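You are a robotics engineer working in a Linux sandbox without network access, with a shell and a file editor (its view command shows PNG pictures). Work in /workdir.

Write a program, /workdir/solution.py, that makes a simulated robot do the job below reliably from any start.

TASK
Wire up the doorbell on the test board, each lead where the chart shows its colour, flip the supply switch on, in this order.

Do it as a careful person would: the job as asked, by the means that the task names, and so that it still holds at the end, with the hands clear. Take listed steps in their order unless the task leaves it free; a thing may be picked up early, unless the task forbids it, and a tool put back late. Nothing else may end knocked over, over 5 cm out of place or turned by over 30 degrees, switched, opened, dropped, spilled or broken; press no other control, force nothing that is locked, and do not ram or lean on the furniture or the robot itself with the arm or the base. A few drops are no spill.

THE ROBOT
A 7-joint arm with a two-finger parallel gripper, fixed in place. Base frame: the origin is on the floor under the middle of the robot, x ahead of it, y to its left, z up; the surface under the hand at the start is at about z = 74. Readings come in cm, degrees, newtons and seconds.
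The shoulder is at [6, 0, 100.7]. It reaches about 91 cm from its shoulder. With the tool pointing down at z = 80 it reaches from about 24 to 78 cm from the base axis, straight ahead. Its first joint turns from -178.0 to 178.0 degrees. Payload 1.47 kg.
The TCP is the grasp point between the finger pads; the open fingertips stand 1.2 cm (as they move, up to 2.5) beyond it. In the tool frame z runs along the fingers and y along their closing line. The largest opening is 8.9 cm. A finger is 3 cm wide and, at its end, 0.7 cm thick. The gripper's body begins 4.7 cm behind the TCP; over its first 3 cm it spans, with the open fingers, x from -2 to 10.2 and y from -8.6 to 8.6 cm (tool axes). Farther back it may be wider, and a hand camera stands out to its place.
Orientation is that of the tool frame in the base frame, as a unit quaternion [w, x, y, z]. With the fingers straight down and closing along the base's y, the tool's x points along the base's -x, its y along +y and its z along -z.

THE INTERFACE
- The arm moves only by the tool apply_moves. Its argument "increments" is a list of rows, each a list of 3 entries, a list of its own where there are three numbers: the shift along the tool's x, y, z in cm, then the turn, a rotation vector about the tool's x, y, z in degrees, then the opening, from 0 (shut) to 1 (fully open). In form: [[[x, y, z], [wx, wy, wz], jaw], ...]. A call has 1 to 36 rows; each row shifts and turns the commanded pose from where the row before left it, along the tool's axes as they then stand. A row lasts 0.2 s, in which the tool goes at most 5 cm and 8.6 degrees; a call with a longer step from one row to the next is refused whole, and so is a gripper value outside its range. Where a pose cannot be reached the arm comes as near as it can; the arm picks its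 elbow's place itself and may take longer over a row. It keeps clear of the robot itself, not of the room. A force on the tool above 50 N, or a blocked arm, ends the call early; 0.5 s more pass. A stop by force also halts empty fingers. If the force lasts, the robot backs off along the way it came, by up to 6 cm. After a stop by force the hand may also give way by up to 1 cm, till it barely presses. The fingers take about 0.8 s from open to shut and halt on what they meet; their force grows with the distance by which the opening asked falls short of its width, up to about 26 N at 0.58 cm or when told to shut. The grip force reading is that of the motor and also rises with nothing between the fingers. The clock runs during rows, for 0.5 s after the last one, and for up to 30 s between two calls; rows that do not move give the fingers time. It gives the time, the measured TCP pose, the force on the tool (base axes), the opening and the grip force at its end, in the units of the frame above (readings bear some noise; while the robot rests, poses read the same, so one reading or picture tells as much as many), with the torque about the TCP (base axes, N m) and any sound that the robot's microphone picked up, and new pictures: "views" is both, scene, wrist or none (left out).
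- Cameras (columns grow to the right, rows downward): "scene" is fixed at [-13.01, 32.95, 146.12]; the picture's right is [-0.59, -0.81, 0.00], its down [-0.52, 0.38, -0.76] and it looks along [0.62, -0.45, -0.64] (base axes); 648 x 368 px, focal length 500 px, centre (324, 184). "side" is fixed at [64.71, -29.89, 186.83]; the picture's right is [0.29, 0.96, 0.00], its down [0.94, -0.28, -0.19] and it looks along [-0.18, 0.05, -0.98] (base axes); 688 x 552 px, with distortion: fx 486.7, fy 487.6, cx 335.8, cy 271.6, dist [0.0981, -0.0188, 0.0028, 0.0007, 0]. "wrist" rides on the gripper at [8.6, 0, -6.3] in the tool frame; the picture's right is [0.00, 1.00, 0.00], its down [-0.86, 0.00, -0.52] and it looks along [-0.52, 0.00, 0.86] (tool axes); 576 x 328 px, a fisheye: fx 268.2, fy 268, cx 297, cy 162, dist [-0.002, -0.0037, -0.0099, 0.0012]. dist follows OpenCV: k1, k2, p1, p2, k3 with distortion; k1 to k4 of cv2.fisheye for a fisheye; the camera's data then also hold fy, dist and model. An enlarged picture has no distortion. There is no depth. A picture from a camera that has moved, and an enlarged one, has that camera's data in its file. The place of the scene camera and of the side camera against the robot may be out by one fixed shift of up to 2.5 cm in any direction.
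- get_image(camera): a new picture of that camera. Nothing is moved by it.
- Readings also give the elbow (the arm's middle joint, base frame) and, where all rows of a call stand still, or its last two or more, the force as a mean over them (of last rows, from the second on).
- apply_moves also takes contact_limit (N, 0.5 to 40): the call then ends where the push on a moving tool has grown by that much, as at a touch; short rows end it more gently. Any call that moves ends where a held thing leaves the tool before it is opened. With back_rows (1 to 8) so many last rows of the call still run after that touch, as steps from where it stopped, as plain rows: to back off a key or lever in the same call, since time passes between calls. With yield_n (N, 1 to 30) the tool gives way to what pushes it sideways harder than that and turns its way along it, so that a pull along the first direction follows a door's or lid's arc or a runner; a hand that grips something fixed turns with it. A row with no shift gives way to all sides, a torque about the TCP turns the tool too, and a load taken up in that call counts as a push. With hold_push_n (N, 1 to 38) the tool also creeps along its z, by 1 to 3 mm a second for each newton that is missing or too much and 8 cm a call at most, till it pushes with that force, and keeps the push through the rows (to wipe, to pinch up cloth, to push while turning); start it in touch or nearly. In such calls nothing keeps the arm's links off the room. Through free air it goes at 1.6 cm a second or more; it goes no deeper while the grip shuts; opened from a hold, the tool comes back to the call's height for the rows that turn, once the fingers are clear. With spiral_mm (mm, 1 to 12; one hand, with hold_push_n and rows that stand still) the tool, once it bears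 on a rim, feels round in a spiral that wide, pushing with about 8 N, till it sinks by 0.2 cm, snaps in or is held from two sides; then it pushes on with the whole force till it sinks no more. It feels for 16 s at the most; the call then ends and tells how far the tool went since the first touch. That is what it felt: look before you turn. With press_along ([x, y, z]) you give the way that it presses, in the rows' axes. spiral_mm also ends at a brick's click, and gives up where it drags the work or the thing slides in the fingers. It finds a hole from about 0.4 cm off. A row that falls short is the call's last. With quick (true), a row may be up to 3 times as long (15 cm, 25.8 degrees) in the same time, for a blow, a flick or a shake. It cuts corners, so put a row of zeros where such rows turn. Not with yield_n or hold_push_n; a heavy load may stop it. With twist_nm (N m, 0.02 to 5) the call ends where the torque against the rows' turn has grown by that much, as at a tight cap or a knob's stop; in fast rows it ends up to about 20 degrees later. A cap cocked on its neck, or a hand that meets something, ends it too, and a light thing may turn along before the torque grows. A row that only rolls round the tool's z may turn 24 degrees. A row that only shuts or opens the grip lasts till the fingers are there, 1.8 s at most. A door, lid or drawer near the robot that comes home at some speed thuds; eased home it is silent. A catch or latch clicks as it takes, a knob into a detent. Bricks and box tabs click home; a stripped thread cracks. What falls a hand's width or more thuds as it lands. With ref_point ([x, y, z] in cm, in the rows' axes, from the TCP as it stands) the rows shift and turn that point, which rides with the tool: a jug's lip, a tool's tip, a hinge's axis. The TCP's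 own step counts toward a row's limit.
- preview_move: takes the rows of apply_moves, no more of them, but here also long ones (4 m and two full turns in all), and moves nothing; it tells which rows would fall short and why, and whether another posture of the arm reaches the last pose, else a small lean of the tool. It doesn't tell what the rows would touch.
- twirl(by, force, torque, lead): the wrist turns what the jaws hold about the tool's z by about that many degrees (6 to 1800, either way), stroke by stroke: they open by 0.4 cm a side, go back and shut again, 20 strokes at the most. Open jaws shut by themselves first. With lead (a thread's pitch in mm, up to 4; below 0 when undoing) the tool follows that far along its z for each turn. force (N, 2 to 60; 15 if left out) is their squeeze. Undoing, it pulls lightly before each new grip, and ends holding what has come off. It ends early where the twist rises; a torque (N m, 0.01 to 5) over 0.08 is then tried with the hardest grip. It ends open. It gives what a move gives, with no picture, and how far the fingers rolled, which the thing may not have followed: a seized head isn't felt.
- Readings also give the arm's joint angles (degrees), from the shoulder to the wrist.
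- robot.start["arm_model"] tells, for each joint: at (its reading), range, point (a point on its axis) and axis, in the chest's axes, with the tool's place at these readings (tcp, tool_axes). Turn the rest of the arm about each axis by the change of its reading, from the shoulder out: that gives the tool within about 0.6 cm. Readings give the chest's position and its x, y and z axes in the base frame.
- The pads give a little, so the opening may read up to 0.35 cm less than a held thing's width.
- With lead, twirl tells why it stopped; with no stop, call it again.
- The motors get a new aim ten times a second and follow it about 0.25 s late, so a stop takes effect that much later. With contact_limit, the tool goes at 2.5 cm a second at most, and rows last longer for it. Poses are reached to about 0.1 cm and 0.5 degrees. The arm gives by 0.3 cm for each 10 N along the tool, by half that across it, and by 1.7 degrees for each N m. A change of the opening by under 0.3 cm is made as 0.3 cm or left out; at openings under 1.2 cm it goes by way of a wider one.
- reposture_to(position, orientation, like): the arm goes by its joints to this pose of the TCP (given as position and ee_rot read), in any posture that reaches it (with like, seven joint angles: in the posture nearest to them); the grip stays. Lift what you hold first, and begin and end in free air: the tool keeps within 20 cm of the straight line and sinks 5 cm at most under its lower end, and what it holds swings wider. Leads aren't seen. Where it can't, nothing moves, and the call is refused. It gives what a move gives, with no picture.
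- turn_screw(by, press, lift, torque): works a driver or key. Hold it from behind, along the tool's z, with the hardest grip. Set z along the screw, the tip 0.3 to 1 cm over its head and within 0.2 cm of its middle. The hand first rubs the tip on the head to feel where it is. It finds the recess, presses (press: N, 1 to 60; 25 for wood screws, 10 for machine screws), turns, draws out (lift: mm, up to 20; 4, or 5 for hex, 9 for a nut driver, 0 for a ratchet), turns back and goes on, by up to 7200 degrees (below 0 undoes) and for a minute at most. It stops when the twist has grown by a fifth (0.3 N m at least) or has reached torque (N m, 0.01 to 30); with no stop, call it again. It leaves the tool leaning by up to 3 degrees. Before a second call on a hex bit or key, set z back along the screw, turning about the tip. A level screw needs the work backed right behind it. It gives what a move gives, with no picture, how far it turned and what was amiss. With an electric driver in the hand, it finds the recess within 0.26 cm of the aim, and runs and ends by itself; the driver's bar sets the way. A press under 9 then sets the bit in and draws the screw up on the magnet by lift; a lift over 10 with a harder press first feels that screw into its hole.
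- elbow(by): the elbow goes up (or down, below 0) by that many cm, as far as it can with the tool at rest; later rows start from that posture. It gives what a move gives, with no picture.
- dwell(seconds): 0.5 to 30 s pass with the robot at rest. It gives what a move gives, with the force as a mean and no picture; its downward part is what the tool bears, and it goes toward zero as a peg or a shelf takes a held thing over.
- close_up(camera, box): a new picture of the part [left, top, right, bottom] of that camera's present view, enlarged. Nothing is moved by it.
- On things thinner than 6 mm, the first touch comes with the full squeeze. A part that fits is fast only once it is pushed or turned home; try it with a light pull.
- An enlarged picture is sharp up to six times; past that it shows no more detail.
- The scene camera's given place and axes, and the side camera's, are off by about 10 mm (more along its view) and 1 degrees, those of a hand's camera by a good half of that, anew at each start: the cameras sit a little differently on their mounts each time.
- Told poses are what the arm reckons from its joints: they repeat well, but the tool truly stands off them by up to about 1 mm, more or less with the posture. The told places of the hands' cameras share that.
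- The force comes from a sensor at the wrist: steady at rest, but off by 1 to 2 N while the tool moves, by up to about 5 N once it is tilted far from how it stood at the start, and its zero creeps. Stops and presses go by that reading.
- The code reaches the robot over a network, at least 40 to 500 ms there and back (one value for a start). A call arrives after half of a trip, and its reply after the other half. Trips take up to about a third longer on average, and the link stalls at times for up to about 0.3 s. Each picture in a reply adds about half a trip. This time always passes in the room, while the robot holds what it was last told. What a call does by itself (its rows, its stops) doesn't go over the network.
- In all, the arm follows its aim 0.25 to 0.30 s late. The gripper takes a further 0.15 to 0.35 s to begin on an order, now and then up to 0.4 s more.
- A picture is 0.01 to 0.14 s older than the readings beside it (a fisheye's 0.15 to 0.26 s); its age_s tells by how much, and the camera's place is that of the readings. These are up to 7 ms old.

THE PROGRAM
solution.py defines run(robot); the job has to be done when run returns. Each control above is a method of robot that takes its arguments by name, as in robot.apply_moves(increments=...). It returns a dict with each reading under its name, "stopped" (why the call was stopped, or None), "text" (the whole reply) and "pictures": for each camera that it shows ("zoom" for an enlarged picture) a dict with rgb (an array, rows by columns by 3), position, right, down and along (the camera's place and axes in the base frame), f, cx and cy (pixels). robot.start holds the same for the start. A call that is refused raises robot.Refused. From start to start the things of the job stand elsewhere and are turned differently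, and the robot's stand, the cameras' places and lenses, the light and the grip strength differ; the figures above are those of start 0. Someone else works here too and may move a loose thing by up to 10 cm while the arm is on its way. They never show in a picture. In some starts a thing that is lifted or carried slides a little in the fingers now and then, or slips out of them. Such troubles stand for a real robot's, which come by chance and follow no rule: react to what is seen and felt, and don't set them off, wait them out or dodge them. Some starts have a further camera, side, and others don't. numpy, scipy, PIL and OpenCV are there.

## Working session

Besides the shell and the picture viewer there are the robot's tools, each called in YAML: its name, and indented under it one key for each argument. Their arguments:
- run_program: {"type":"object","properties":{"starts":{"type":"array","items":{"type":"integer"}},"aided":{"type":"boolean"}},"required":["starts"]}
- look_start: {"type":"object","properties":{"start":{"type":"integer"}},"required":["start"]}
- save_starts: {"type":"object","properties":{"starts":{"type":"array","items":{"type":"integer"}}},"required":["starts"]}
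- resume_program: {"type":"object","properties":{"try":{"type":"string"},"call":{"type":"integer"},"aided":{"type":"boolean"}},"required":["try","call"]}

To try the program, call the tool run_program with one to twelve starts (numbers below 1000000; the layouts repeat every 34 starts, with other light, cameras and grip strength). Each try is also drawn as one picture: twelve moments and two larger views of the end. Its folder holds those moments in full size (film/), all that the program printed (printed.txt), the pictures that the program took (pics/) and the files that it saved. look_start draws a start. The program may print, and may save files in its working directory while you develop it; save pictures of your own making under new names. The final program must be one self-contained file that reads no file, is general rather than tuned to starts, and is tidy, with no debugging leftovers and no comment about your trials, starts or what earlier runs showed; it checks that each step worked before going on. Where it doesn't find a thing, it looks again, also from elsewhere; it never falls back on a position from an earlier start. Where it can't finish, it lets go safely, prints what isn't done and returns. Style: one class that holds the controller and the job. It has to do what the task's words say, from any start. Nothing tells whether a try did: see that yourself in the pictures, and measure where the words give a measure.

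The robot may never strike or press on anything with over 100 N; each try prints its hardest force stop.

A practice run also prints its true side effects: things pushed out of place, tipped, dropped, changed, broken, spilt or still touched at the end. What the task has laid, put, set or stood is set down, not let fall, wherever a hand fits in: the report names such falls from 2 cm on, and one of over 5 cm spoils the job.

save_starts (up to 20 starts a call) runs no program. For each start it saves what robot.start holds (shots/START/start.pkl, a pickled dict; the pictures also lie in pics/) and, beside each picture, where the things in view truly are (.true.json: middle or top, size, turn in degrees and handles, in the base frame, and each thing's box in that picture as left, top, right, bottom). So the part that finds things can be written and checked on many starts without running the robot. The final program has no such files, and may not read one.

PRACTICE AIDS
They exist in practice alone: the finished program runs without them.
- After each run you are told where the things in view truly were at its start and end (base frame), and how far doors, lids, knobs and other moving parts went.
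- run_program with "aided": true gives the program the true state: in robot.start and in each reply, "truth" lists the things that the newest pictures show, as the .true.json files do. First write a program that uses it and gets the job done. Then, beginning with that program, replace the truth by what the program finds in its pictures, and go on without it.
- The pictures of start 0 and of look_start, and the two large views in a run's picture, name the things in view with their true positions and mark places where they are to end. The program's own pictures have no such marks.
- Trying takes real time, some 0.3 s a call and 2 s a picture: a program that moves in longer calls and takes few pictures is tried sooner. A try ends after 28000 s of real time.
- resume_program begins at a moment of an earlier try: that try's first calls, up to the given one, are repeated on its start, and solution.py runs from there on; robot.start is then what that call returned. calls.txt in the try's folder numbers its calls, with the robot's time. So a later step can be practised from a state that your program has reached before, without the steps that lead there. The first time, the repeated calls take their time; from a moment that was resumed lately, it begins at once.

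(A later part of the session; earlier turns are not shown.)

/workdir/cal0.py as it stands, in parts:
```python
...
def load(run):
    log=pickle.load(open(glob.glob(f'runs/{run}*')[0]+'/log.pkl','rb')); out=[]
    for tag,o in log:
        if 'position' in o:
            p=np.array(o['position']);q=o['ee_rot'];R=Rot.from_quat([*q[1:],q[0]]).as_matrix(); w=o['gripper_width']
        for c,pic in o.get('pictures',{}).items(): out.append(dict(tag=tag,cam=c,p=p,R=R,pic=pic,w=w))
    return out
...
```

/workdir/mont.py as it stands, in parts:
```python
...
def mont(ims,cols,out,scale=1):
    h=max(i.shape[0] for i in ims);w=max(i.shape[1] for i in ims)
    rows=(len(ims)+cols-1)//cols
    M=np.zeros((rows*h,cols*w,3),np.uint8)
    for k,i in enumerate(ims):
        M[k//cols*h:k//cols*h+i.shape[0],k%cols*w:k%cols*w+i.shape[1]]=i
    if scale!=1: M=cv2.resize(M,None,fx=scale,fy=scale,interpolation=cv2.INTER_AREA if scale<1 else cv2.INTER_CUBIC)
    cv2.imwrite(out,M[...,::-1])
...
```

run_program:
  starts: [5,10,26,28]
  aided: true

```text
start 5: the program ran to its end; ended at 36 s after 18 calls; force stops 0; side effects: none; picture: runs/007_start5/film.png
truly, at the start (base frame, cm): patch lead middle [42.8, 42.7, 74.3]; banana plug middle [56.3, 41.5, 74.6], turned -109.0 degrees; banana plug middle [54.3, 35.6, 74.6], turned -109.0 degrees; patch lead middle [34.6, 20.2, 74.3]; banana plug middle [46.3, 27.1, 74.6], turned -73.0 degrees; banana plug middle [48.2, 21.2, 74.6], turned -73.0 degrees; patch lead middle [58.9, -20.8, 78.9]; banana plug middle [69.6, -21.9, 74.6], turned -104.0 degrees; banana plug middle [68.1, -28.0, 74.6], turned -104.0 degrees; patch lead middle [43.0, -39.7, 74.3]; banana plug middle [55.3, -45.5, 74.6], turned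 -128.0 degrees; banana plug middle [51.5, -50.4, 74.6], turned -128.0 degrees; supply switch middle [51.8, 0.7, 84.0], turned to -26.0 degrees (shut -26.0, open 26.0)
truly, at the end (base frame, cm): patch lead middle [42.8, 42.7, 74.3]; banana plug middle [56.3, 41.5, 74.6], turned -109.0 degrees; banana plug middle [54.3, 35.6, 74.6], turned -109.0 degrees; patch lead middle [34.6, 20.2, 74.3]; banana plug middle [46.3, 27.1, 74.6], turned -73.0 degrees; banana plug middle [48.2, 21.2, 74.6], turned -73.0 degrees; patch lead middle [58.9, -20.8, 78.9]; banana plug middle [69.6, -21.9, 74.6], turned -104.0 degrees; banana plug middle [68.1, -28.0, 74.6], turned -104.0 degrees; patch lead middle [43.0, -39.7, 74.3]; banana plug middle [55.3, -45.5, 74.6], turned -128.0 degrees; banana plug middle [51.5, -50.4, 74.6], turned -128.0 degrees; supply switch middle [51.8, 0.7, 84.0], turned to -26.0 degrees (shut -26.0, open 26.0)
truly, parts that move: supply switch turns from -26 (shut) to 26 (open) degrees: -26 at the start, -26 to -26 on the way, -26 at the end
CAL [ 0.24  0.17 -0.32  0.26  0.14  0.2 ] [47.47 -5.98  0.11] 74.01 11
[  41.  -39.  103. -370.   -5.    0.] [-42.7  13.2  -4.8  89.6  -2.   81.3 142.8]
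[ 41.  27. 103.  10.  -5.  -0.] [   9.1   -3.1   27.   109.     3.6   78.5 -154.9]
stops [] real 24

start 10: the program ran to its end; ended at 29 s after 18 calls; force stops 0; side effects: none; picture: runs/007_start10/film.png
truly, at the start (base frame, cm): patch lead middle [64.5, 45.8, 74.3]; banana plug middle [78.0, 44.1, 74.6], turned -111.0 degrees; banana plug middle [75.8, 38.3, 74.6], turned -111.0 degrees; patch lead middle [47.5, 33.1, 74.3]; banana plug middle [61.1, 33.8, 74.6], turned -101.0 degrees; banana plug middle [59.9, 27.7, 74.6], turned -101.0 degrees; patch lead middle [51.8, -31.7, 74.5]; banana plug middle [64.5, -26.9, 74.6], turned -75.0 degrees; banana plug middle [63.9, -28.6, 74.8], turned -72.0 degrees; patch lead middle [55.8, -37.6, 74.3]; banana plug middle [69.0, -39.6, 74.6], turned -113.0 degrees; banana plug middle [66.4, -46.7, 74.6], turned -120.0 degrees; supply switch middle [61.7, 5.7, 84.0], turned to -26.0 degrees (shut -26.0, open 26.0)
truly, at the end (base frame, cm): patch lead middle [64.5, 45.8, 74.3]; banana plug middle [78.0, 44.1, 74.6], turned -111.0 degrees; banana plug middle [75.8, 38.3, 74.6], turned -111.0 degrees; patch lead middle [47.5, 33.1, 74.3]; banana plug middle [61.1, 33.8, 74.6], turned -101.0 degrees; banana plug middle [59.9, 27.7, 74.6], turned -101.0 degrees; patch lead middle [51.8, -31.7, 74.5]; banana plug middle [64.5, -26.9, 74.6], turned -75.0 degrees; banana plug middle [63.9, -28.6, 74.8], turned -72.0 degrees; patch lead middle [55.8, -37.6, 74.3]; banana plug middle [69.0, -39.6, 74.6], turned -113.0 degrees; banana plug middle [66.4, -46.7, 74.6], turned -120.0 degrees; supply switch middle [61.7, 5.7, 84.0], turned to -26.0 degrees (shut -26.0, open 26.0)
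truly, parts that move: supply switch turns from -26 (shut) to 26 (open) degrees: -26 at the start, -26 to -26 on the way, -26 at the end
CAL [-0.11  0.32  0.9   0.52 -0.05  0.29] [57.61 -1.03 -0.41] 74.0 11
[ 51.  32. 103.  10.  -5.   0.] [  45.9   20.2  -14.3   80.6    6.8   84.2 -159. ]
[  51.  -34.  103. -370.   -5.    0.] [-12.5  24.9 -32.4  77.2  10.4  85.7 145.9]
stops [] real 20

start 26: the program ran to its end; ended at 34 s after 18 calls; force stops 0; side effects: none; picture: runs/007_start26/film.png
truly, at the start (base frame, cm): patch lead middle [45.8, 34.3, 74.3]; banana plug middle [54.7, 44.6, 74.6], turned -54.0 degrees; banana plug middle [58.3, 39.6, 74.6], turned -54.0 degrees; patch lead middle [66.0, 20.5, 78.2]; banana plug middle [77.4, 23.0, 74.6], turned -91.0 degrees; banana plug middle [77.3, 16.8, 74.6], turned -91.0 degrees; patch lead middle [51.6, -30.5, 74.3]; banana plug middle [64.9, -28.1, 74.6], turned -93.0 degrees; banana plug middle [64.6, -34.3, 74.6], turned -93.0 degrees; patch lead middle [51.2, -50.9, 74.3]; banana plug middle [61.0, -41.6, 74.6], turned -60.0 degrees; banana plug middle [64.1, -46.9, 74.6], turned -60.0 degrees; supply switch middle [61.8, 5.7, 84.0], turned to -26.0 degrees (shut -26.0, open 26.0)
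truly, at the end (base frame, cm): patch lead middle [45.8, 34.3, 74.3]; banana plug middle [54.7, 44.6, 74.6], turned -54.0 degrees; banana plug middle [58.3, 39.6, 74.6], turned -54.0 degrees; patch lead middle [66.0, 20.5, 78.2]; banana plug middle [77.4, 23.0, 74.6], turned -91.0 degrees; banana plug middle [77.3, 16.8, 74.6], turned -91.0 degrees; patch lead middle [51.6, -30.5, 74.3]; banana plug middle [64.9, -28.1, 74.6], turned -93.0 degrees; banana plug middle [64.6, -34.3, 74.6], turned -93.0 degrees; patch lead middle [51.2, -50.9, 74.3]; banana plug middle [61.0, -41.6, 74.6], turned -60.0 degrees; banana plug middle [64.1, -46.9, 74.6], turned -60.0 degrees; supply switch middle [61.8, 5.7, 84.0], turned to -26.0 degrees (shut -26.0, open 26.0)
truly, parts that move: supply switch turns from -26 (shut) to 26 (open) degrees: -26 at the start, -26 to -26 on the way, -26 at the end
CAL [ 0.37  0.02  0.1   0.09 -0.24  0.15] [57.51 -0.98  0.18] 74.03 11
[  51.  -34.  103. -370.   -5.    0.] [-55.2  23.7  25.2  76.9 -11.7  86.2 160. ]
[ 51.  32. 103.  10.  -5.  -0.] [  10.9   22.    31.1   80.5   -8.9   84.9 -148.4]
stops [] real 23

start 28: the program ran to its end; ended at 29 s after 18 calls; force stops 0; side effects: none; picture: runs/007_start28/film.png
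truly, at the start (base frame, cm): patch lead middle [56.6, 23.2, 74.7]; banana plug middle [66.1, 32.6, 74.6], turned -60.0 degrees; banana plug middle [69.3, 27.2, 74.6], turned -60.0 degrees; patch lead middle [48.5, 24.9, 74.3]; banana plug middle [61.3, 20.6, 74.6], turned -122.0 degrees; banana plug middle [58.1, 15.3, 74.6], turned -122.0 degrees; patch lead middle [44.4, -40.6, 74.3]; banana plug middle [57.9, -39.4, 74.6], turned -98.0 degrees; banana plug middle [57.0, -45.5, 74.6], turned -98.0 degrees; patch lead middle [34.9, -47.6, 74.3]; banana plug middle [47.6, -52.3, 74.6], turned -124.0 degrees; banana plug middle [44.1, -57.5, 74.6], turned -124.0 degrees; supply switch middle [51.8, -4.3, 84.0], turned to -26.0 degrees (shut -26.0, open 26.0)
truly, at the end (base frame, cm): patch lead middle [56.6, 23.2, 74.7]; banana plug middle [66.1, 32.6, 74.6], turned -60.0 degrees; banana plug middle [69.3, 27.2, 74.6], turned -60.0 degrees; patch lead middle [48.5, 24.9, 74.3]; banana plug middle [61.3, 20.6, 74.6], turned -122.0 degrees; banana plug middle [58.1, 15.3, 74.6], turned -122.0 degrees; patch lead middle [44.4, -40.6, 74.3]; banana plug middle [57.9, -39.4, 74.6], turned -98.0 degrees; banana plug middle [57.0, -45.5, 74.6], turned -98.0 degrees; patch lead middle [34.9, -47.6, 74.3]; banana plug middle [47.6, -52.3, 74.6], turned -124.0 degrees; banana plug middle [44.1, -57.5, 74.6], turned -124.0 degrees; supply switch middle [51.8, -4.3, 84.0], turned to -26.0 degrees (shut -26.0, open 26.0)
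truly, parts that move: supply switch turns from -26 (shut) to 26 (open) degrees: -26 at the start, -26 to -26 on the way, -26 at the end
CAL [ 0.19  0.22 -0.34  0.87 -0.83  0.16] [ 4.760e+01 -1.107e+01 -1.000e-02] 74.03 11
[  41.  -44.  103. -370.   -5.   -0.] [-57.9  21.6  10.   78.1  -6.9  84.4 142.4]
[ 41.  22. 103.  10.  -5.  -0.] [  -5.1  -10.    33.6  114.7    7.3   78.6 -163.5]
stops [] real 21
```

```bash
cd /workdir; du -sh runs/*
```

```text
19M	runs/003_start0
56M	runs/004_start0
30M	runs/005_start0
11M	runs/006_start13
13M	runs/007_start10
16M	runs/007_start26
15M	runs/007_start28
14M	runs/007_start5
```

```bash
cd /workdir; ls; ls runs; cat src/00_head.py
```

```text
base.py
build.py
cal0.py
cal1.py
cal2.py
col.py
collect.py
hand.py
job.py
kin.py
m.py
mont.py
pics
proxy.py
runs
shots
solution.py
src
start0
t_board.py
truth.py
v
003_start0
004_start0
005_start0
006_start13
007_start10
007_start26
007_start28
007_start5
"""Wire up the doorbell test board as its chart shows, then switch the supply on.

Lengths are in cm, angles in degrees, forces in newtons.
A pose of the tool is [x, y, z, yaw, tilt, roll]. With all three angles at zero the fingers point
down and the hand camera looks ahead along +x; tilt swings the fingers forward. Yaw is not wrapped:
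it also tells how far the last joint is wound.
A place on the table is [x, y, yaw].
"""
import itertools
from types import SimpleNamespace

import cv2
import numpy as np
from scipy.ndimage import gaussian_filter1d
from scipy.optimize import least_squares
from scipy.spatial.transform import Rotation

# The robot.
TABLE_Z = 74.0
SHOULDER = np.array([6.0, 0.0, 100.7])
WRIST_BACK, WRIST_ASIDE, WRIST_REACH = 24.7, 7.6, 62.5
FULL_OPENING = 8.88
FINGERTIP = 2.5
FINGERS_DOWN = np.diag([-1.0, 1.0, -1.0])
TRAVEL_HEIGHT = 19.0

# The board. Origin on the table under the middle of the socket faces, x into the board, y left.
MODULE_Y = np.array([17.1, 5.7, -5.7, -17.1])
SOCKETS = np.array([[0.0, y + side, 5.0] for y in MODULE_Y for side in (2.4, -2.4)])
SOCKET_NAMES = ("PUSH 1", "PUSH 2", "SUPPLY -", "SUPPLY +", "BELL 1", "BELL 2", "LAMP 1", "LAMP 2")
SOCKET_RADIUS = 0.9
MODULE_DEPTH, MODULE_TOP, BOARD_END = 8.4, 8.0, 24.7
BOARD_BOXES = np.array([
    [[-1.0, -BOARD_END, -5.0], [9.4, BOARD_END, 1.2]],
    [[0.0, -22.3, -5.0], [MODULE_DEPTH, 22.3, MODULE_TOP]],
    [[1.5, 14.4, 0.0], [6.9, 19.8, 10.0]],
    [[3.4, 3.7, 0.0], [5.0, 7.7, 11.3]],
    [[0.6, -9.3, 0.0], [7.8, -2.1, 11.5]],
    [[2.3, -19.0, 0.0], [6.1, -15.2, 13.8]]])
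LEVER_PIVOT = np.array([4.2, 5.7, MODULE_TOP])

# The chart. Origin under the middle of its lower edge, x to its back.
CHART_HALF_WIDTH, CHART_DEPTH = 21.0, 19.3
CHART_TOP = np.array([13.5, 0.0, 26.5])

# A plug. Origin in the middle of its body, x toward the pin.
PLUG_HALF, PLUG_FRONT, PIN_TIP, PIN_RADIUS, PLUG_TAIL = 0.65, 1.6, 3.5, 0.2, -2.6
CABLE_RADIUS = 0.2

# Colours as (log R/G, log B/G), in pictures balanced on the table top.
TABLE_TINT = np.array([-0.17, -0.15])
MODULE_TINTS = np.array([[-0.02, 0.02], [-0.03, 0.02], [-0.34, 0.34], [0.1, -0.32]])
LEAD_TINTS = {"black": (0.0, 0.0), "blue": (-0.6, 0.6), "red": (1.2, 0.0), "yellow": (0.2, -1.0)}


def wrap(angle):
    return (angle + 180.0) % 360.0 - 180.0


def heading(yaw):
    """Unit vectors in the table's plane."""
    return np.stack([np.cos(np.radians(yaw)), np.sin(np.radians(yaw))], -1)


def bearing(vector):
    return np.degrees(np.arctan2(vector[..., 1], vector[..., 0]))


def grid(*axes):
    """All combinations of the values on the axes, one to a row."""
    return np.stack(np.meshgrid(*axes, indexing="ij"), -1).reshape(-1, len(axes)).astype(float)


def ramp(value, low, high):
    return np.clip((value - low) / (high - low), 0.0, 1.0)


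def turned(points, yaw):
    """Points turned about the vertical."""
    points = np.asarray(points, float)
    cos, sin = np.cos(np.radians(yaw)), np.sin(np.radians(yaw))
    x, y = cos * points[..., 0] - sin * points[..., 1], sin * points[..., 0] + cos * points[..., 1]
    return np.stack([x, y] + [points[..., 2] + 0 * x for _ in range(points.shape[-1] - 2)], -1)


def tool_axes(pose):
    angles = np.asarray(pose, float)[..., [3, 5, 4]] * [1, 1, -1]
    return Rotation.from_euler("ZXY", angles, degrees=True).as_matrix() @ FINGERS_DOWN


def winding(pose):
    """The last joint's angle at a pose, were the elbow straight up."""
    return bearing(pose[..., :2] - SHOULDER[:2]) - pose[..., 3] - 180.0


def stretch(pose):
    """The distance from the shoulder to the wrist at a pose."""
    along = tool_axes(pose)[..., 2]
    arm = pose[..., :3] - WRIST_BACK * along - SHOULDER
    across = np.linalg.norm(np.cross(arm, along), axis=-1)
    return np.hypot((arm * along).sum(-1), across - WRIST_ASIDE)


def winding_limit(pose):
    """The last joint's range, and what a swing of the elbow adds to it."""
    return 175.0 + np.interp(stretch(pose), [47.0, 57.0, 63.0], [36.0, 24.0, 11.0])


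def between(start, end, shift, turn):
    """Poses after start up to end, at most so far apart."""
    count = max(np.linalg.norm(end[:3] - start[:3]) / shift, np.abs(end[3:] - start[3:]).sum() / turn)
    return np.linspace(start, end, int(count) + 2)[1:]


def box_distance(points, boxes):
    """Signed distance from each point to the nearest box."""
    gap = np.maximum(boxes[:, 0] - points[..., None, :], points[..., None, :] - boxes[:, 1])
    return (np.linalg.norm(np.maximum(gap, 0.0), axis=-1) + np.minimum(gap.max(-1), 0.0)).min(-1)


def climb(score, guess, step, rounds=4):
    """The nearby best of a score that rates many rows of parameters at once."""
    guess, step = np.asarray(guess, float), np.asarray(step, float)
    offsets = grid(*[[0, -1, 1, -2, 2]] * len(guess))
    for _ in range(rounds):
        trials = guess + offsets * step
        scores = score(trials)
        guess, step = trials[scores.argmax()], step / 2
    return guess, scores.max()
```

```bash
cd /workdir; cat src/10_motion.py; cat src/20_see.py
```

```text
class DoorbellJob:
    """The arm's controller and the job."""

    def __init__(self, robot):
        self.robot = robot
        self.table = TABLE_Z
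        self.mount_error = np.zeros(6)
        self.gains = np.ones(3, np.float32)
        self.board = None
        self.chart = None
        self.wiring = {}
        self.seated = set()
        self.switched_on = False
        self.pose = np.zeros(6)
        self.note(robot.start)
        self.pose[3] += 360.0 * round((winding(self.pose) - self.joints[6]) / 360.0)
        self.opening = self.width
        picture, axes = robot.start["pictures"]["wrist"], tool_axes(self.pose)
        self.lens = picture
        self.camera_offset = (picture["position"] - self.pose[:3]) @ axes
        self.camera_axes = axes.T @ np.array([picture["right"], picture["down"], picture["along"]]).T

    # ---- Moving ----

    def note(self, reply):
        """Keep the readings of a reply."""
        axes = Rotation.from_quat(np.roll(reply["ee_rot"], -1)).as_matrix()
        yaw, roll, lean = Rotation.from_matrix(axes @ FINGERS_DOWN).as_euler("ZXY", degrees=True)
        self.pose = np.r_[reply["position"], self.pose[3] + wrap(yaw - self.pose[3]), -lean, roll]
        self.joints = np.array(reply["joint angles"])
        self.force = np.array(reply.get("mean force", reply["force"]))
        self.width = reply["gripper_width"]
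        return reply

    def rows(self, path, step):
        """Rows that lead from the present pose through a path and pause at each corner."""
        rows, last, jaw = [], self.pose, min(1.0, self.opening / FULL_OPENING)
        for corner in path:
            for pose in [*between(last, corner, step, 8.0), corner]:
                axes = tool_axes(last)
                turn = Rotation.from_matrix(axes.T @ tool_axes(pose)).as_rotvec(degrees=True)
                rows.append([((pose[:3] - last[:3]) @ axes).tolist(), turn.tolist(), jaw])
                last = pose
        return rows

    def move(self, *path, step=3.0, **options):
        """Go through the poses; true if the tool came to the last one."""
        rows = self.rows(path, step)
        for first in range(0, len(rows), 36):
            part = rows[first:first + 36]
            wound = self.joints[6] - winding(self.pose)
            reply = self.note(self.robot.apply_moves(increments=part, **options))
            self.pose[3] += 360.0 * round((wound + winding(self.pose) - self.joints[6]) / 360.0)
            if reply["stopped"]:
                return False
        error = np.abs(self.pose - path[-1])
        return error[:3].max() < 0.6 and error[3:].max() < 3.0

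    def stay(self, count, **options):
        rows = [[[0, 0, 0], [0, 0, 0], min(1.0, self.opening / FULL_OPENING)]] * count
        return self.note(self.robot.apply_moves(increments=rows, **options))

    def grip(self, opening):
        self.opening = opening
        self.stay(1)

    def at_height(self, pose, height):
        return np.r_[pose[:2], self.table + height, pose[3:]]

    def wound(self, pose, near):
        """The same pose with the last joint wound as near to a given angle as it can be."""
        pose = np.array(pose, float)
        options = wrap(winding(pose)) + np.array([-360.0, 0.0, 360.0])
        excess = np.maximum(np.abs(options) - winding_limit(pose), 0.0)
        pose[3] += winding(pose) - options[np.argmin(np.abs(options - near) + 1e4 * excess)]
        return pose

    def hand_points(self, opening):
        """Points on the hand and its camera, in the tool's frame."""
        half = opening / 2
        camera = self.camera_offset + self.camera_axes @ self.mount_error[:3]
        side = np.vstack([
            grid([-1.6, 0, 1.6], [half + 0.7], [FINGERTIP]),
            grid([-1.6, 0, 1.6], [half + 1.3], [1.3, 0, -1.5]),
            grid([-1.5, 1.5], [half + 2.0], [-2.5]),
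            grid([-0.7, 0.7], [4.0 + 0.7 * half], [-3.7]),
            grid([-0.7, 0.7], [5.3 + 0.75 * half], [-4.7, -6.0]),
            grid([-2.4, 0, 2.4], [0, 1.7, 3.4], [-4.7, -7.0]),
            grid([-1.8, 1.8], [5.0], [-5.2, -7.0]),
            grid([-3.6, 0, 3.6], [0, 2.5, 5.0], [-10, -15, -20, -25]),
            grid([-5.5], [0, 2.0], [-8.4, -12])])
        return np.vstack([side, side * [1, -1, 1], camera + grid([-1.3, 0.3, 1.9], [-1.4, 0, 1.4], [0.9, -1.0])])

    def room(self, points):
        """How far points are from the board, the plugs in it and the chart."""
        distance = np.full(points.shape[:-1], 99.0)
        if self.board is not None:
            plugs = [SOCKETS[k] + [[-5.0, -0.8, -0.8], [0.0, 0.8, 0.8]] for k in self.seated]
            distance = box_distance(self.local(self.board, points), np.array([*BOARD_BOXES, *plugs]))
        if self.chart is not None:
            x, y, z = np.moveaxis(self.local(self.chart, points), -1, 0)
            front = (CHART_TOP[0] * z - CHART_TOP[2] * x) / np.linalg.norm(CHART_TOP)
            faces = [front, np.abs(y) - CHART_HALF_WIDTH, x - CHART_DEPTH, z - CHART_TOP[2]]
            distance = np.minimum(distance, np.max(faces, axis=0) - 0.7)
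        return distance

    def clearance(self, poses, opening):
        """The least room round the hand at each pose."""
        poses = np.atleast_2d(poses)
        points = poses[:, None, :3] + self.hand_points(opening) @ tool_axes(poses).transpose(0, 2, 1)
        return self.room(points).min(1)

    def path_clearance(self, path, opening):
        poses = np.vstack([between(a, b, 1.5, 10.0) for a, b in zip(path, path[1:])])
        return self.clearance(poses, opening).min()

    def drawn_in(self, pose):
        """A pose moved toward the shoulder as far as it takes to be in reach."""
        pose = np.array(pose, float)
        for _ in range(60):
            if stretch(pose) > WRIST_REACH + 1.0:
                pose[:2] -= heading(bearing(pose[:2] - SHOULDER[:2])) / 2
        return pose

    def unwind(self, goal):
        """High over the table, take a posture with the elbow up and the last joint wound for a goal."""
        azimuth = bearing(goal[:2] - SHOULDER[:2])
        wind = np.clip(winding(goal), -180.0, 180.0)
        swing = -30.0 * np.sign(wind) * ramp(abs(wind), 120.0, 170.0)
        home = np.r_[SHOULDER[:2] + 50.0 * heading(azimuth), self.table + 30.0, azimuth - wind - 180.0, 0, 0]
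        self.move(self.drawn_in(self.at_height(self.pose, 30.0)), step=4.5)
        try:
            self.note(self.robot.reposture_to(
                position=home[:3].tolist(),
                orientation=np.roll(Rotation.from_matrix(tool_axes(home)).as_quat(), 1).tolist(),
                like=[azimuth - swing, 15.0, swing, 100.0, 0.0, 70.0, float(np.clip(wind, -165.0, 165.0))]))
        except self.robot.Refused:
            return
        self.pose[3] += 360.0 * round((winding(self.pose) - self.joints[6]) / 360.0)

    def travel(self, goal):
        """Take the empty hand to a pose, over the board and round the chart."""
        for attempt in range(2):
            if attempt or abs(winding(goal) - winding(self.pose)) > 200.0:
                self.unwind(goal)
            start, end = (self.drawn_in(self.at_height(pose, max(TRAVEL_HEIGHT, pose[2] - self.table)))
                          for pose in (self.pose, goal))
            middle = (start + end) / 2
            middle[:2] = SHOULDER[:2] + 42.0 * heading(bearing(middle[:2] - SHOULDER[:2]))
            paths = [[start, end, goal], [start, middle, end, goal]]
            if min(self.pose[2], goal[2]) > self.table + 9.0:
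                paths.insert(0, [goal])
            opening = max(self.opening, self.width)
            path = max(paths, key=lambda way: min(2.5, round(self.path_clearance([self.pose, *way], opening), 1)))
            if self.move(*path, step=4.0):
                return True
        return False

    # ---- Seeing ----

    def world(self, places, points):
        """Points of a thing in the base frame, for one place of it or for each of many."""
        places = np.asarray(places, float)
        places = places.reshape(places.shape[:-1] + (1,) * (np.ndim(points) - 1) + (3,))
        return turned(points, places[..., 2]) + places * [1, 1, 0] + [0, 0, self.table]

    def local(self, place, points):
        return turned(points - np.r_[place[:2], self.table][:np.shape(points)[-1]], -place[2])

    def view(self, picture):
        """A picture of the hand camera with its colours balanced and the hand's state at the time."""
        rgb = cv2.GaussianBlur(picture["rgb"].astype(np.float32), (0, 0), 0.7) * self.gains
        logs = np.log(rgb + 6.0)
        left, _, right = np.linalg.svd(np.array([picture["right"], picture["down"], picture["along"]]).T)
        return SimpleNamespace(picture=picture, rgb=rgb, tint=logs[..., [0, 2]] - logs[..., [1]],
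                               axes=left @ right, pose=self.pose.copy(), width=self.width)

    def camera(self, view, error=None):
        error = self.mount_error if error is None else error
        return (view.picture["position"] + view.axes @ error[:3],
                view.axes @ Rotation.from_rotvec(error[3:], degrees=True).as_matrix())

    @staticmethod
    def pixels(lens, rays):
        """Column and row of rays that are given in a camera's axes."""
        if lens.get("model") == "fisheye":
            radius = np.hypot(rays[..., 0], rays[..., 1]) + 1e-9
            angle = np.arctan2(radius, rays[..., 2])
            scale = angle * np.polyval([*lens["dist"][::-1], 1.0], np.minimum(angle, 1.4) ** 2) / radius
        else:
            scale = 1.0 / np.maximum(rays[..., 2], 1e-3)
        focal = [lens["f"], lens.get("fy", lens["f"])]
        return rays[..., :2] * scale[..., None] * focal + [lens["cx"] - 0.5, lens["cy"] - 0.5]

    def project(self, view, points, error=None):
        position, axes = self.camera(view, error)
        return self.pixels(view.picture, (points - position) @ axes)

    def sample(self, view, image, points):
        """What an image made from a view holds at points in the base frame; zero outside it."""
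        spots = np.clip(self.project(view, points), -9, 9999).astype(np.float32).reshape(-1, 2)
        count = len(spots)
        spots = np.resize(spots, (count // 1024 + 1, 1024, 2))
        values = cv2.remap(np.asarray(image, np.float32), spots, None, cv2.INTER_LINEAR)
        return values.reshape(-1, *image.shape[2:])[:count].reshape(points.shape[:-1] + image.shape[2:])

    def close_up(self, point, radius):
        """An enlarged view of what lies within a radius of a point."""
        ray = ((point - self.pose[:3]) @ tool_axes(self.pose) - self.camera_offset) @ self.camera_axes
        ray -= self.mount_error[:3]
        half = np.clip(self.lens["f"] * np.arctan2(radius, np.linalg.norm(ray)), 40, 163)
        middle = np.clip(self.pixels(self.lens, ray), half, np.array(self.lens["rgb"].shape[1::-1]) - half)
        box = np.r_[middle - half, middle + half].astype(int).tolist()
        return self.view(self.robot.close_up(camera="wrist", box=box)["pictures"]["zoom"])

    def wide_view(self):
        return self.view(self.robot.get_image(camera="wrist")["pictures"]["wrist"])

    def viewpoint(self, point, distance, yaw, tilt=0.0, roll=0.0):
        """The pose from which the hand camera looks straight at a point."""
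        pose = np.r_[point, yaw, tilt, roll]
        pose[:3] -= tool_axes(pose) @ (self.camera_offset + distance * self.camera_axes[:, 2])
        return self.wound(self.drawn_in(pose), winding(self.pose))

    def balance_colours(self, view):
        """Take the camera's colour cast out, going by the green table top."""
        red, blue = view.tint[..., 0], view.tint[..., 1]
        green = (red + blue < -0.2) & (np.abs(red - blue) < 0.35) & (view.rgb[..., 1] > 50)
        if green.mean() > 0.05:
            red, blue = np.exp(TABLE_TINT - np.median(view.tint[green], axis=0))
            self.gains = self.gains * np.float32([red, 1.0, blue])

    # ---- The board ----

    def spot_board(self, view):
        """The board's rough place, from the colours of its modules' tops, or None."""
        rim = np.array([p for p in grid([0.8, 3.0, 5.4, 7.6], [-4.4, -3.6, 3.6, 4.4], [MODULE_TOP])])
        parts = [(rim + [0, y, 0], tint) for y, tint in zip(MODULE_Y, MODULE_TINTS)]
        parts.append((grid([-4.0, -2.5], np.linspace(-22, 22, 8), [0]), TABLE_TINT))
        likeness = [np.exp(-((view.tint - tint) ** 2).sum(-1) / (0.08 + 0.3 * np.linalg.norm(tint)) ** 2)
                    for _, tint in parts]

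        def score(places):
            means = [self.sample(view, image, self.world(places, points)).mean(1)
                     for image, (points, _) in zip(likeness, parts)]
            return np.prod(np.array(means) + 0.02, axis=0) ** (1 / len(parts))

        places = grid(np.arange(25, 85, 1.5), np.arange(-45, 45, 1.5), np.arange(-32, 33, 8))
        scores = np.concatenate([score(part) for part in np.array_split(places, 8)])
        place, quality = climb(score, places[scores.argmax()], [0.8, 0.8, 3.0])
        return place if quality > 0.45 else None

    def spot_socket(self, view, guess, reach=0.35, share=0.8):
        """The middle of the socket's collar that is seen near a point of the board's face, or None."""
        round_it = heading(np.arange(0, 360, 7.5))
        across = turned([[0, 1, 0], [0, 0, 1]], self.board[2])
        for half in (reach, 0.15):
            radii = SOCKET_RADIUS + np.arange(-half, half, 0.01)
            spokes = self.sample(view, view.rgb, guess + (round_it @ across)[:, None] * radii[:, None])
            edges = gaussian_filter1d(spokes[..., 1:].sum(-1), 3, axis=1, order=1, mode="nearest")
            rim = round_it * radii[edges.argmax(1), None]
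            fit = least_squares(
                lambda c: np.r_[np.linalg.norm(rim - c[:2], axis=1) - c[2], c[2] - SOCKET_RADIUS],
                [0.0, 0.0, SOCKET_RADIUS], loss="cauchy", f_scale=0.03)
            guess = guess + fit.x[:2] @ across
        fits = (np.abs(fit.fun) < 0.04).mean() > share and abs(fit.x[2] - SOCKET_RADIUS) < 0.1
        return guess if fits else None

    def spot_sockets(self, view):
        """The pixel of each socket that a view shows."""
        circle = np.c_[np.zeros(12), heading(np.arange(0, 360, 30))]
        light = np.log(view.rgb[..., 1:].sum(-1) + 12.0)

        def shifted(shifts):
            aside, up, slope = (shifts[..., k, None] for k in range(3))
            return SOCKETS + np.stack(np.broadcast_arrays(0.0, aside, up + slope * SOCKETS[:, 1]), -1)

        def score(shifts):
            inner, outer = (self.sample(view, light, self.world(self.board, shifted(shifts)[:, :, None] + r * circle))
                            for r in (0.65, 1.15))
            return (np.clip(outer - inner, 0.0, 0.3).mean(2) ** 3).sum(1)

        shifts = grid(np.arange(-2.2, 2.3, 0.2), np.arange(-2.4, 2.5, 0.2), np.arange(-0.06, 0.07, 0.02))
        best, _ = climb(score, shifts[score(shifts).argmax()], [0.1, 0.1, 0.008], 2)
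        found = [self.spot_socket(view, guess) for guess in self.world(self.board, shifted(best))]
        return {k: self.project(view, point) for k, point in enumerate(found) if point is not None}

    def adjust(self, sightings):
        """Fit the camera's seat on the hand, the board's place and the table's height to the sightings."""
        def misfit(x):
            sockets = self.world(x[6:9], SOCKETS + [0, 0, x[9] - self.table])
            errors = [(self.project(view, sockets[list(seen)], x[:6]) - list(seen.values())).ravel()
                      * 1500.0 / view.picture["f"] for view, seen in sightings]
            return np.concatenate([*errors, x[:6] / 0.6, [(x[9] - TABLE_Z) / 0.5]])

        fit = least_squares(misfit, np.r_[self.mount_error, self.board, self.table], loss="soft_l1")
        self.mount_error, self.board, self.table = fit.x[:6], fit.x[6:9], fit.x[9]
        return np.median(np.abs(fit.fun))

    def find_board(self):
        """Find the board, then measure it and the hand camera's true seat from several sides."""
        picture = self.robot.start["pictures"]["wrist"]
        self.balance_colours(self.view(picture))
        self.board = self.spot_board(self.view(picture))
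        for azimuth in (0.0, 35.0, -35.0):
            if self.board is None:
                lookout = np.r_[SHOULDER[:2] + 40.0 * heading(azimuth), self.table + 34.0, azimuth, 5.0, 0.0]
                self.travel(self.wound(lookout, winding(self.pose)))
                self.balance_colours(self.wide_view())
                self.board = self.spot_board(self.wide_view())
        if self.board is None:
            raise RuntimeError("the test board is not to be seen")
        side = np.sign(winding(self.pose))
        sightings = []
        for aside, distance, yaw, tilt, roll in (
                (0, 30, 15, 22, 0), (0, 22, 60, 12, 0), (-6, 19, 15, -10, 0), (6, 19, 25, 18, 22),
                (0, 21, 15, 42, 0), (-6, 22, 20, 20, -15), (0, 26, 40, 25, 0), (6, 20, 20, 5, 0)):
            target = self.world(self.board, [0.0, -side * aside, 5.0 + 0.08 * max(tilt, 0)])
            self.travel(self.viewpoint(target, distance, self.board[2] + side * yaw, tilt, side * roll))
            view = self.close_up(target, 0.75 * distance)
            if not sightings:
                nearer = self.spot_board(view)
                self.board = self.board if nearer is None else nearer
            seen = self.spot_sockets(view)
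            if len(seen) >= 3:
                sightings.append((view, seen))
                if self.adjust(sightings) < 2.5 and len(sightings) >= 5:
                    return
        raise RuntimeError("the board's sockets cannot be measured")
```

```bash
cd /workdir; cat build.py proxy.py collect.py truth.py mont.py m.py; ls runs/007_start5 runs/007_start5/*
```

```text
import glob,sys
src=''.join(open(f).read() for f in sorted(glob.glob('src/*.py')))
open('job.py','w').write(src)
if len(sys.argv)>1:
    open('solution.py','w').write(src+''.join('\n'+open(f).read() for f in sys.argv[1:] if f!='final'))
import pickle as _pk, time as _tm, traceback as _tb
class _Proxy:
    def __init__(s,r):
        s.r=r; s.start=r.start; s.Refused=r.Refused; s.log=[('start',{},r.start)]
    def __getattr__(s,n):
        def f(**k):
            t=_tm.time()
            try: o=getattr(s.r,n)(**k)
            except s.r.Refused as e:
                s.log.append((n,k,{'refused':str(e)})); print('#',len(s.log)-1,n,'REFUSED',e); raise
            o['real']=_tm.time()-t
            s.log.append((n,k,o)); return o
        return f
    def save(s):
        out=[]
        for n,k,o in s.log:
            o=dict(o)
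            if 'pictures' in o: o['pictures']={c:dict(p,rgb=cv2.imencode('.png',p['rgb'])[1]) for c,p in o['pictures'].items()}
            out.append((n,k,o))
        _pk.dump(out,open('log.pkl','wb'))
def run(robot):
    r=_Proxy(robot); j=DoorbellJob(r); out={}
    try:
        j.find_board()
        print('CAL',np.round(j.mount_error,2),np.round(j.board,2),round(j.table,2),len(r.log))
        out=dict(mount=j.mount_error,board=j.board,table=j.table,gains=j.gains,views={})
        def keep(n,v): out['views'][n]=(dict(v.picture,rgb=cv2.imencode('.png',v.picture['rgb'])[1]),v.pose,v.width)
        side=np.sign(winding(j.pose))
        t=j.world(j.board,[24,0,10]); j.travel(j.viewpoint(t,45,side*5,25)); keep('chart',j.close_up(t,40))
        for s in (-side,side):
            t=j.world(j.board,[3,s*35,0]); j.travel(j.viewpoint(t,40,s*10,-5) if s==-side else j.wound(j.viewpoint(t,40,s*10,-5),-s*180)); keep(f'side{int(s)}',j.close_up(t,40))
            print(np.round(j.pose),j.joints)
    finally:
        r.save(); _pk.dump(out,open('out.pkl','wb'))
        print('stops',[o['stopped'] for n,k,o in r.log if o.get('stopped')],'real',round(sum(o.get('real',0) for n,k,o in r.log)))
import json,glob
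def truth(i):
    T={}
    for f in sorted(glob.glob(f'shots/{i}/pics/*.true.json')):
        for t in json.load(open(f))['things']:
            T[(t['name'],tuple(t['centre']))]=t
    return list(T.values())
if __name__=='__main__':
  for i in range(34):
    T=truth(i)
    sw=[t for t in T if t['name']=='supply switch']
    print(i,[(s['pivot'],s['axis'][:2],s['now']) for s in sw], set(t['name'] for t in T)-{'supply switch','banana plug','patch lead'})
    P=sorted([t for t in T if t['name']=='banana plug'],key=lambda t:-t['centre'][1])
    print('    ',' '.join(f"({t['centre'][0]:.0f},{t['centre'][1]:.0f}{'' if t['centre'][2]==74.6 else ',z'+str(t['centre'][2])}|{t.get('yaw',0)+90:.0f}{'' if t.get('tilt')==90 else ',t'+str(t.get('tilt'))})" for t in P))
import pickle,sys,cv2,numpy as np
def mont(ims,cols,out,scale=1):
    h=max(i.shape[0] for i in ims);w=max(i.shape[1] for i in ims)
    rows=(len(ims)+cols-1)//cols
    M=np.zeros((rows*h,cols*w,3),np.uint8)
    for k,i in enumerate(ims):
        M[k//cols*h:k//cols*h+i.shape[0],k%cols*w:k%cols*w+i.shape[1]]=i
    if scale!=1: M=cv2.resize(M,None,fx=scale,fy=scale,interpolation=cv2.INTER_AREA if scale<1 else cv2.INTER_CUBIC)
    cv2.imwrite(out,M[...,::-1])
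if __name__=='__main__':
    for cam in ['scene','wrist','side']:
        for a in (0,12,24):
            ims=[]
            for i in range(a,min(a+12,34)):
                s=pickle.load(open(f'shots/{i}/start.pkl','rb'))
                if cam in s['pictures']:
                    im=s['pictures'][cam]['rgb'].copy()
                    cv2.putText(im,str(i),(5,25),0,0.8,(255,255,0),2); ims.append(im)
            mont(ims,3,f'v/m_{cam}_{a}.png')
import sys,cv2,glob
from mont import mont
run=glob.glob(f'runs/{sys.argv[1]}*')[0]; cols=int(sys.argv[2]); sc=float(sys.argv[3])
ims=[]
for n in sys.argv[4:]:
    for f in sorted(glob.glob(f'{run}/pics/{int(n):03d}_*.png')):
        im=cv2.imread(f)[...,::-1].copy(); cv2.putText(im,n,(5,25),0,0.8,(255,255,0),2); ims.append(im)
mont(ims,cols,'v/a.png',sc)
runs/007_start5/calls.txt
runs/007_start5/film.png
runs/007_start5/log.pkl
runs/007_start5/out.pkl
runs/007_start5/printed.txt
runs/007_start5/solution.py

runs/007_start5:
calls.txt
film
film.png
log.pkl
out.pkl
pics
printed.txt
solution.py

runs/007_start5/film:
00_0s.png
01_6s.png
02_6s.png
03_11s.png
04_11s.png
05_18s.png
06_18s.png
07_25s.png
08_25s.png
09_34s.png
10_34s.png
11_36s.png

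runs/007_start5/pics:
000_scene.json
000_scene.png
000_side.json
000_side.png
000_wrist.json
000_wrist.png
002_zoom.json
002_zoom.png
005_zoom.json
005_zoom.png
007_zoom.json
007_zoom.png
010_zoom.json
010_zoom.png
013_zoom.json
013_zoom.png
015_zoom.json
015_zoom.png
018_zoom.json
018_zoom.png
023_zoom.json
023_zoom.png
```

```bash
cd /workdir; cat > lv.py <<'E'
import pickle,sys,cv2,glob,numpy as np
from mont import mont
ims=[]
for r in sys.argv[1:]:
    o=pickle.load(open(f'runs/{r}/out.pkl','rb'))
    for n,(p,pose,w) in o['views'].items():
        im=cv2.imdecode(p['rgb'],1); cv2.putText(im,r+n,(5,25),0,0.7,(255,255,0),2); ims.append(im)
mont(ims,3,'v/a.png')
E
python3 lv.py 007_start5 007_start28
```

```text
(no output)
```

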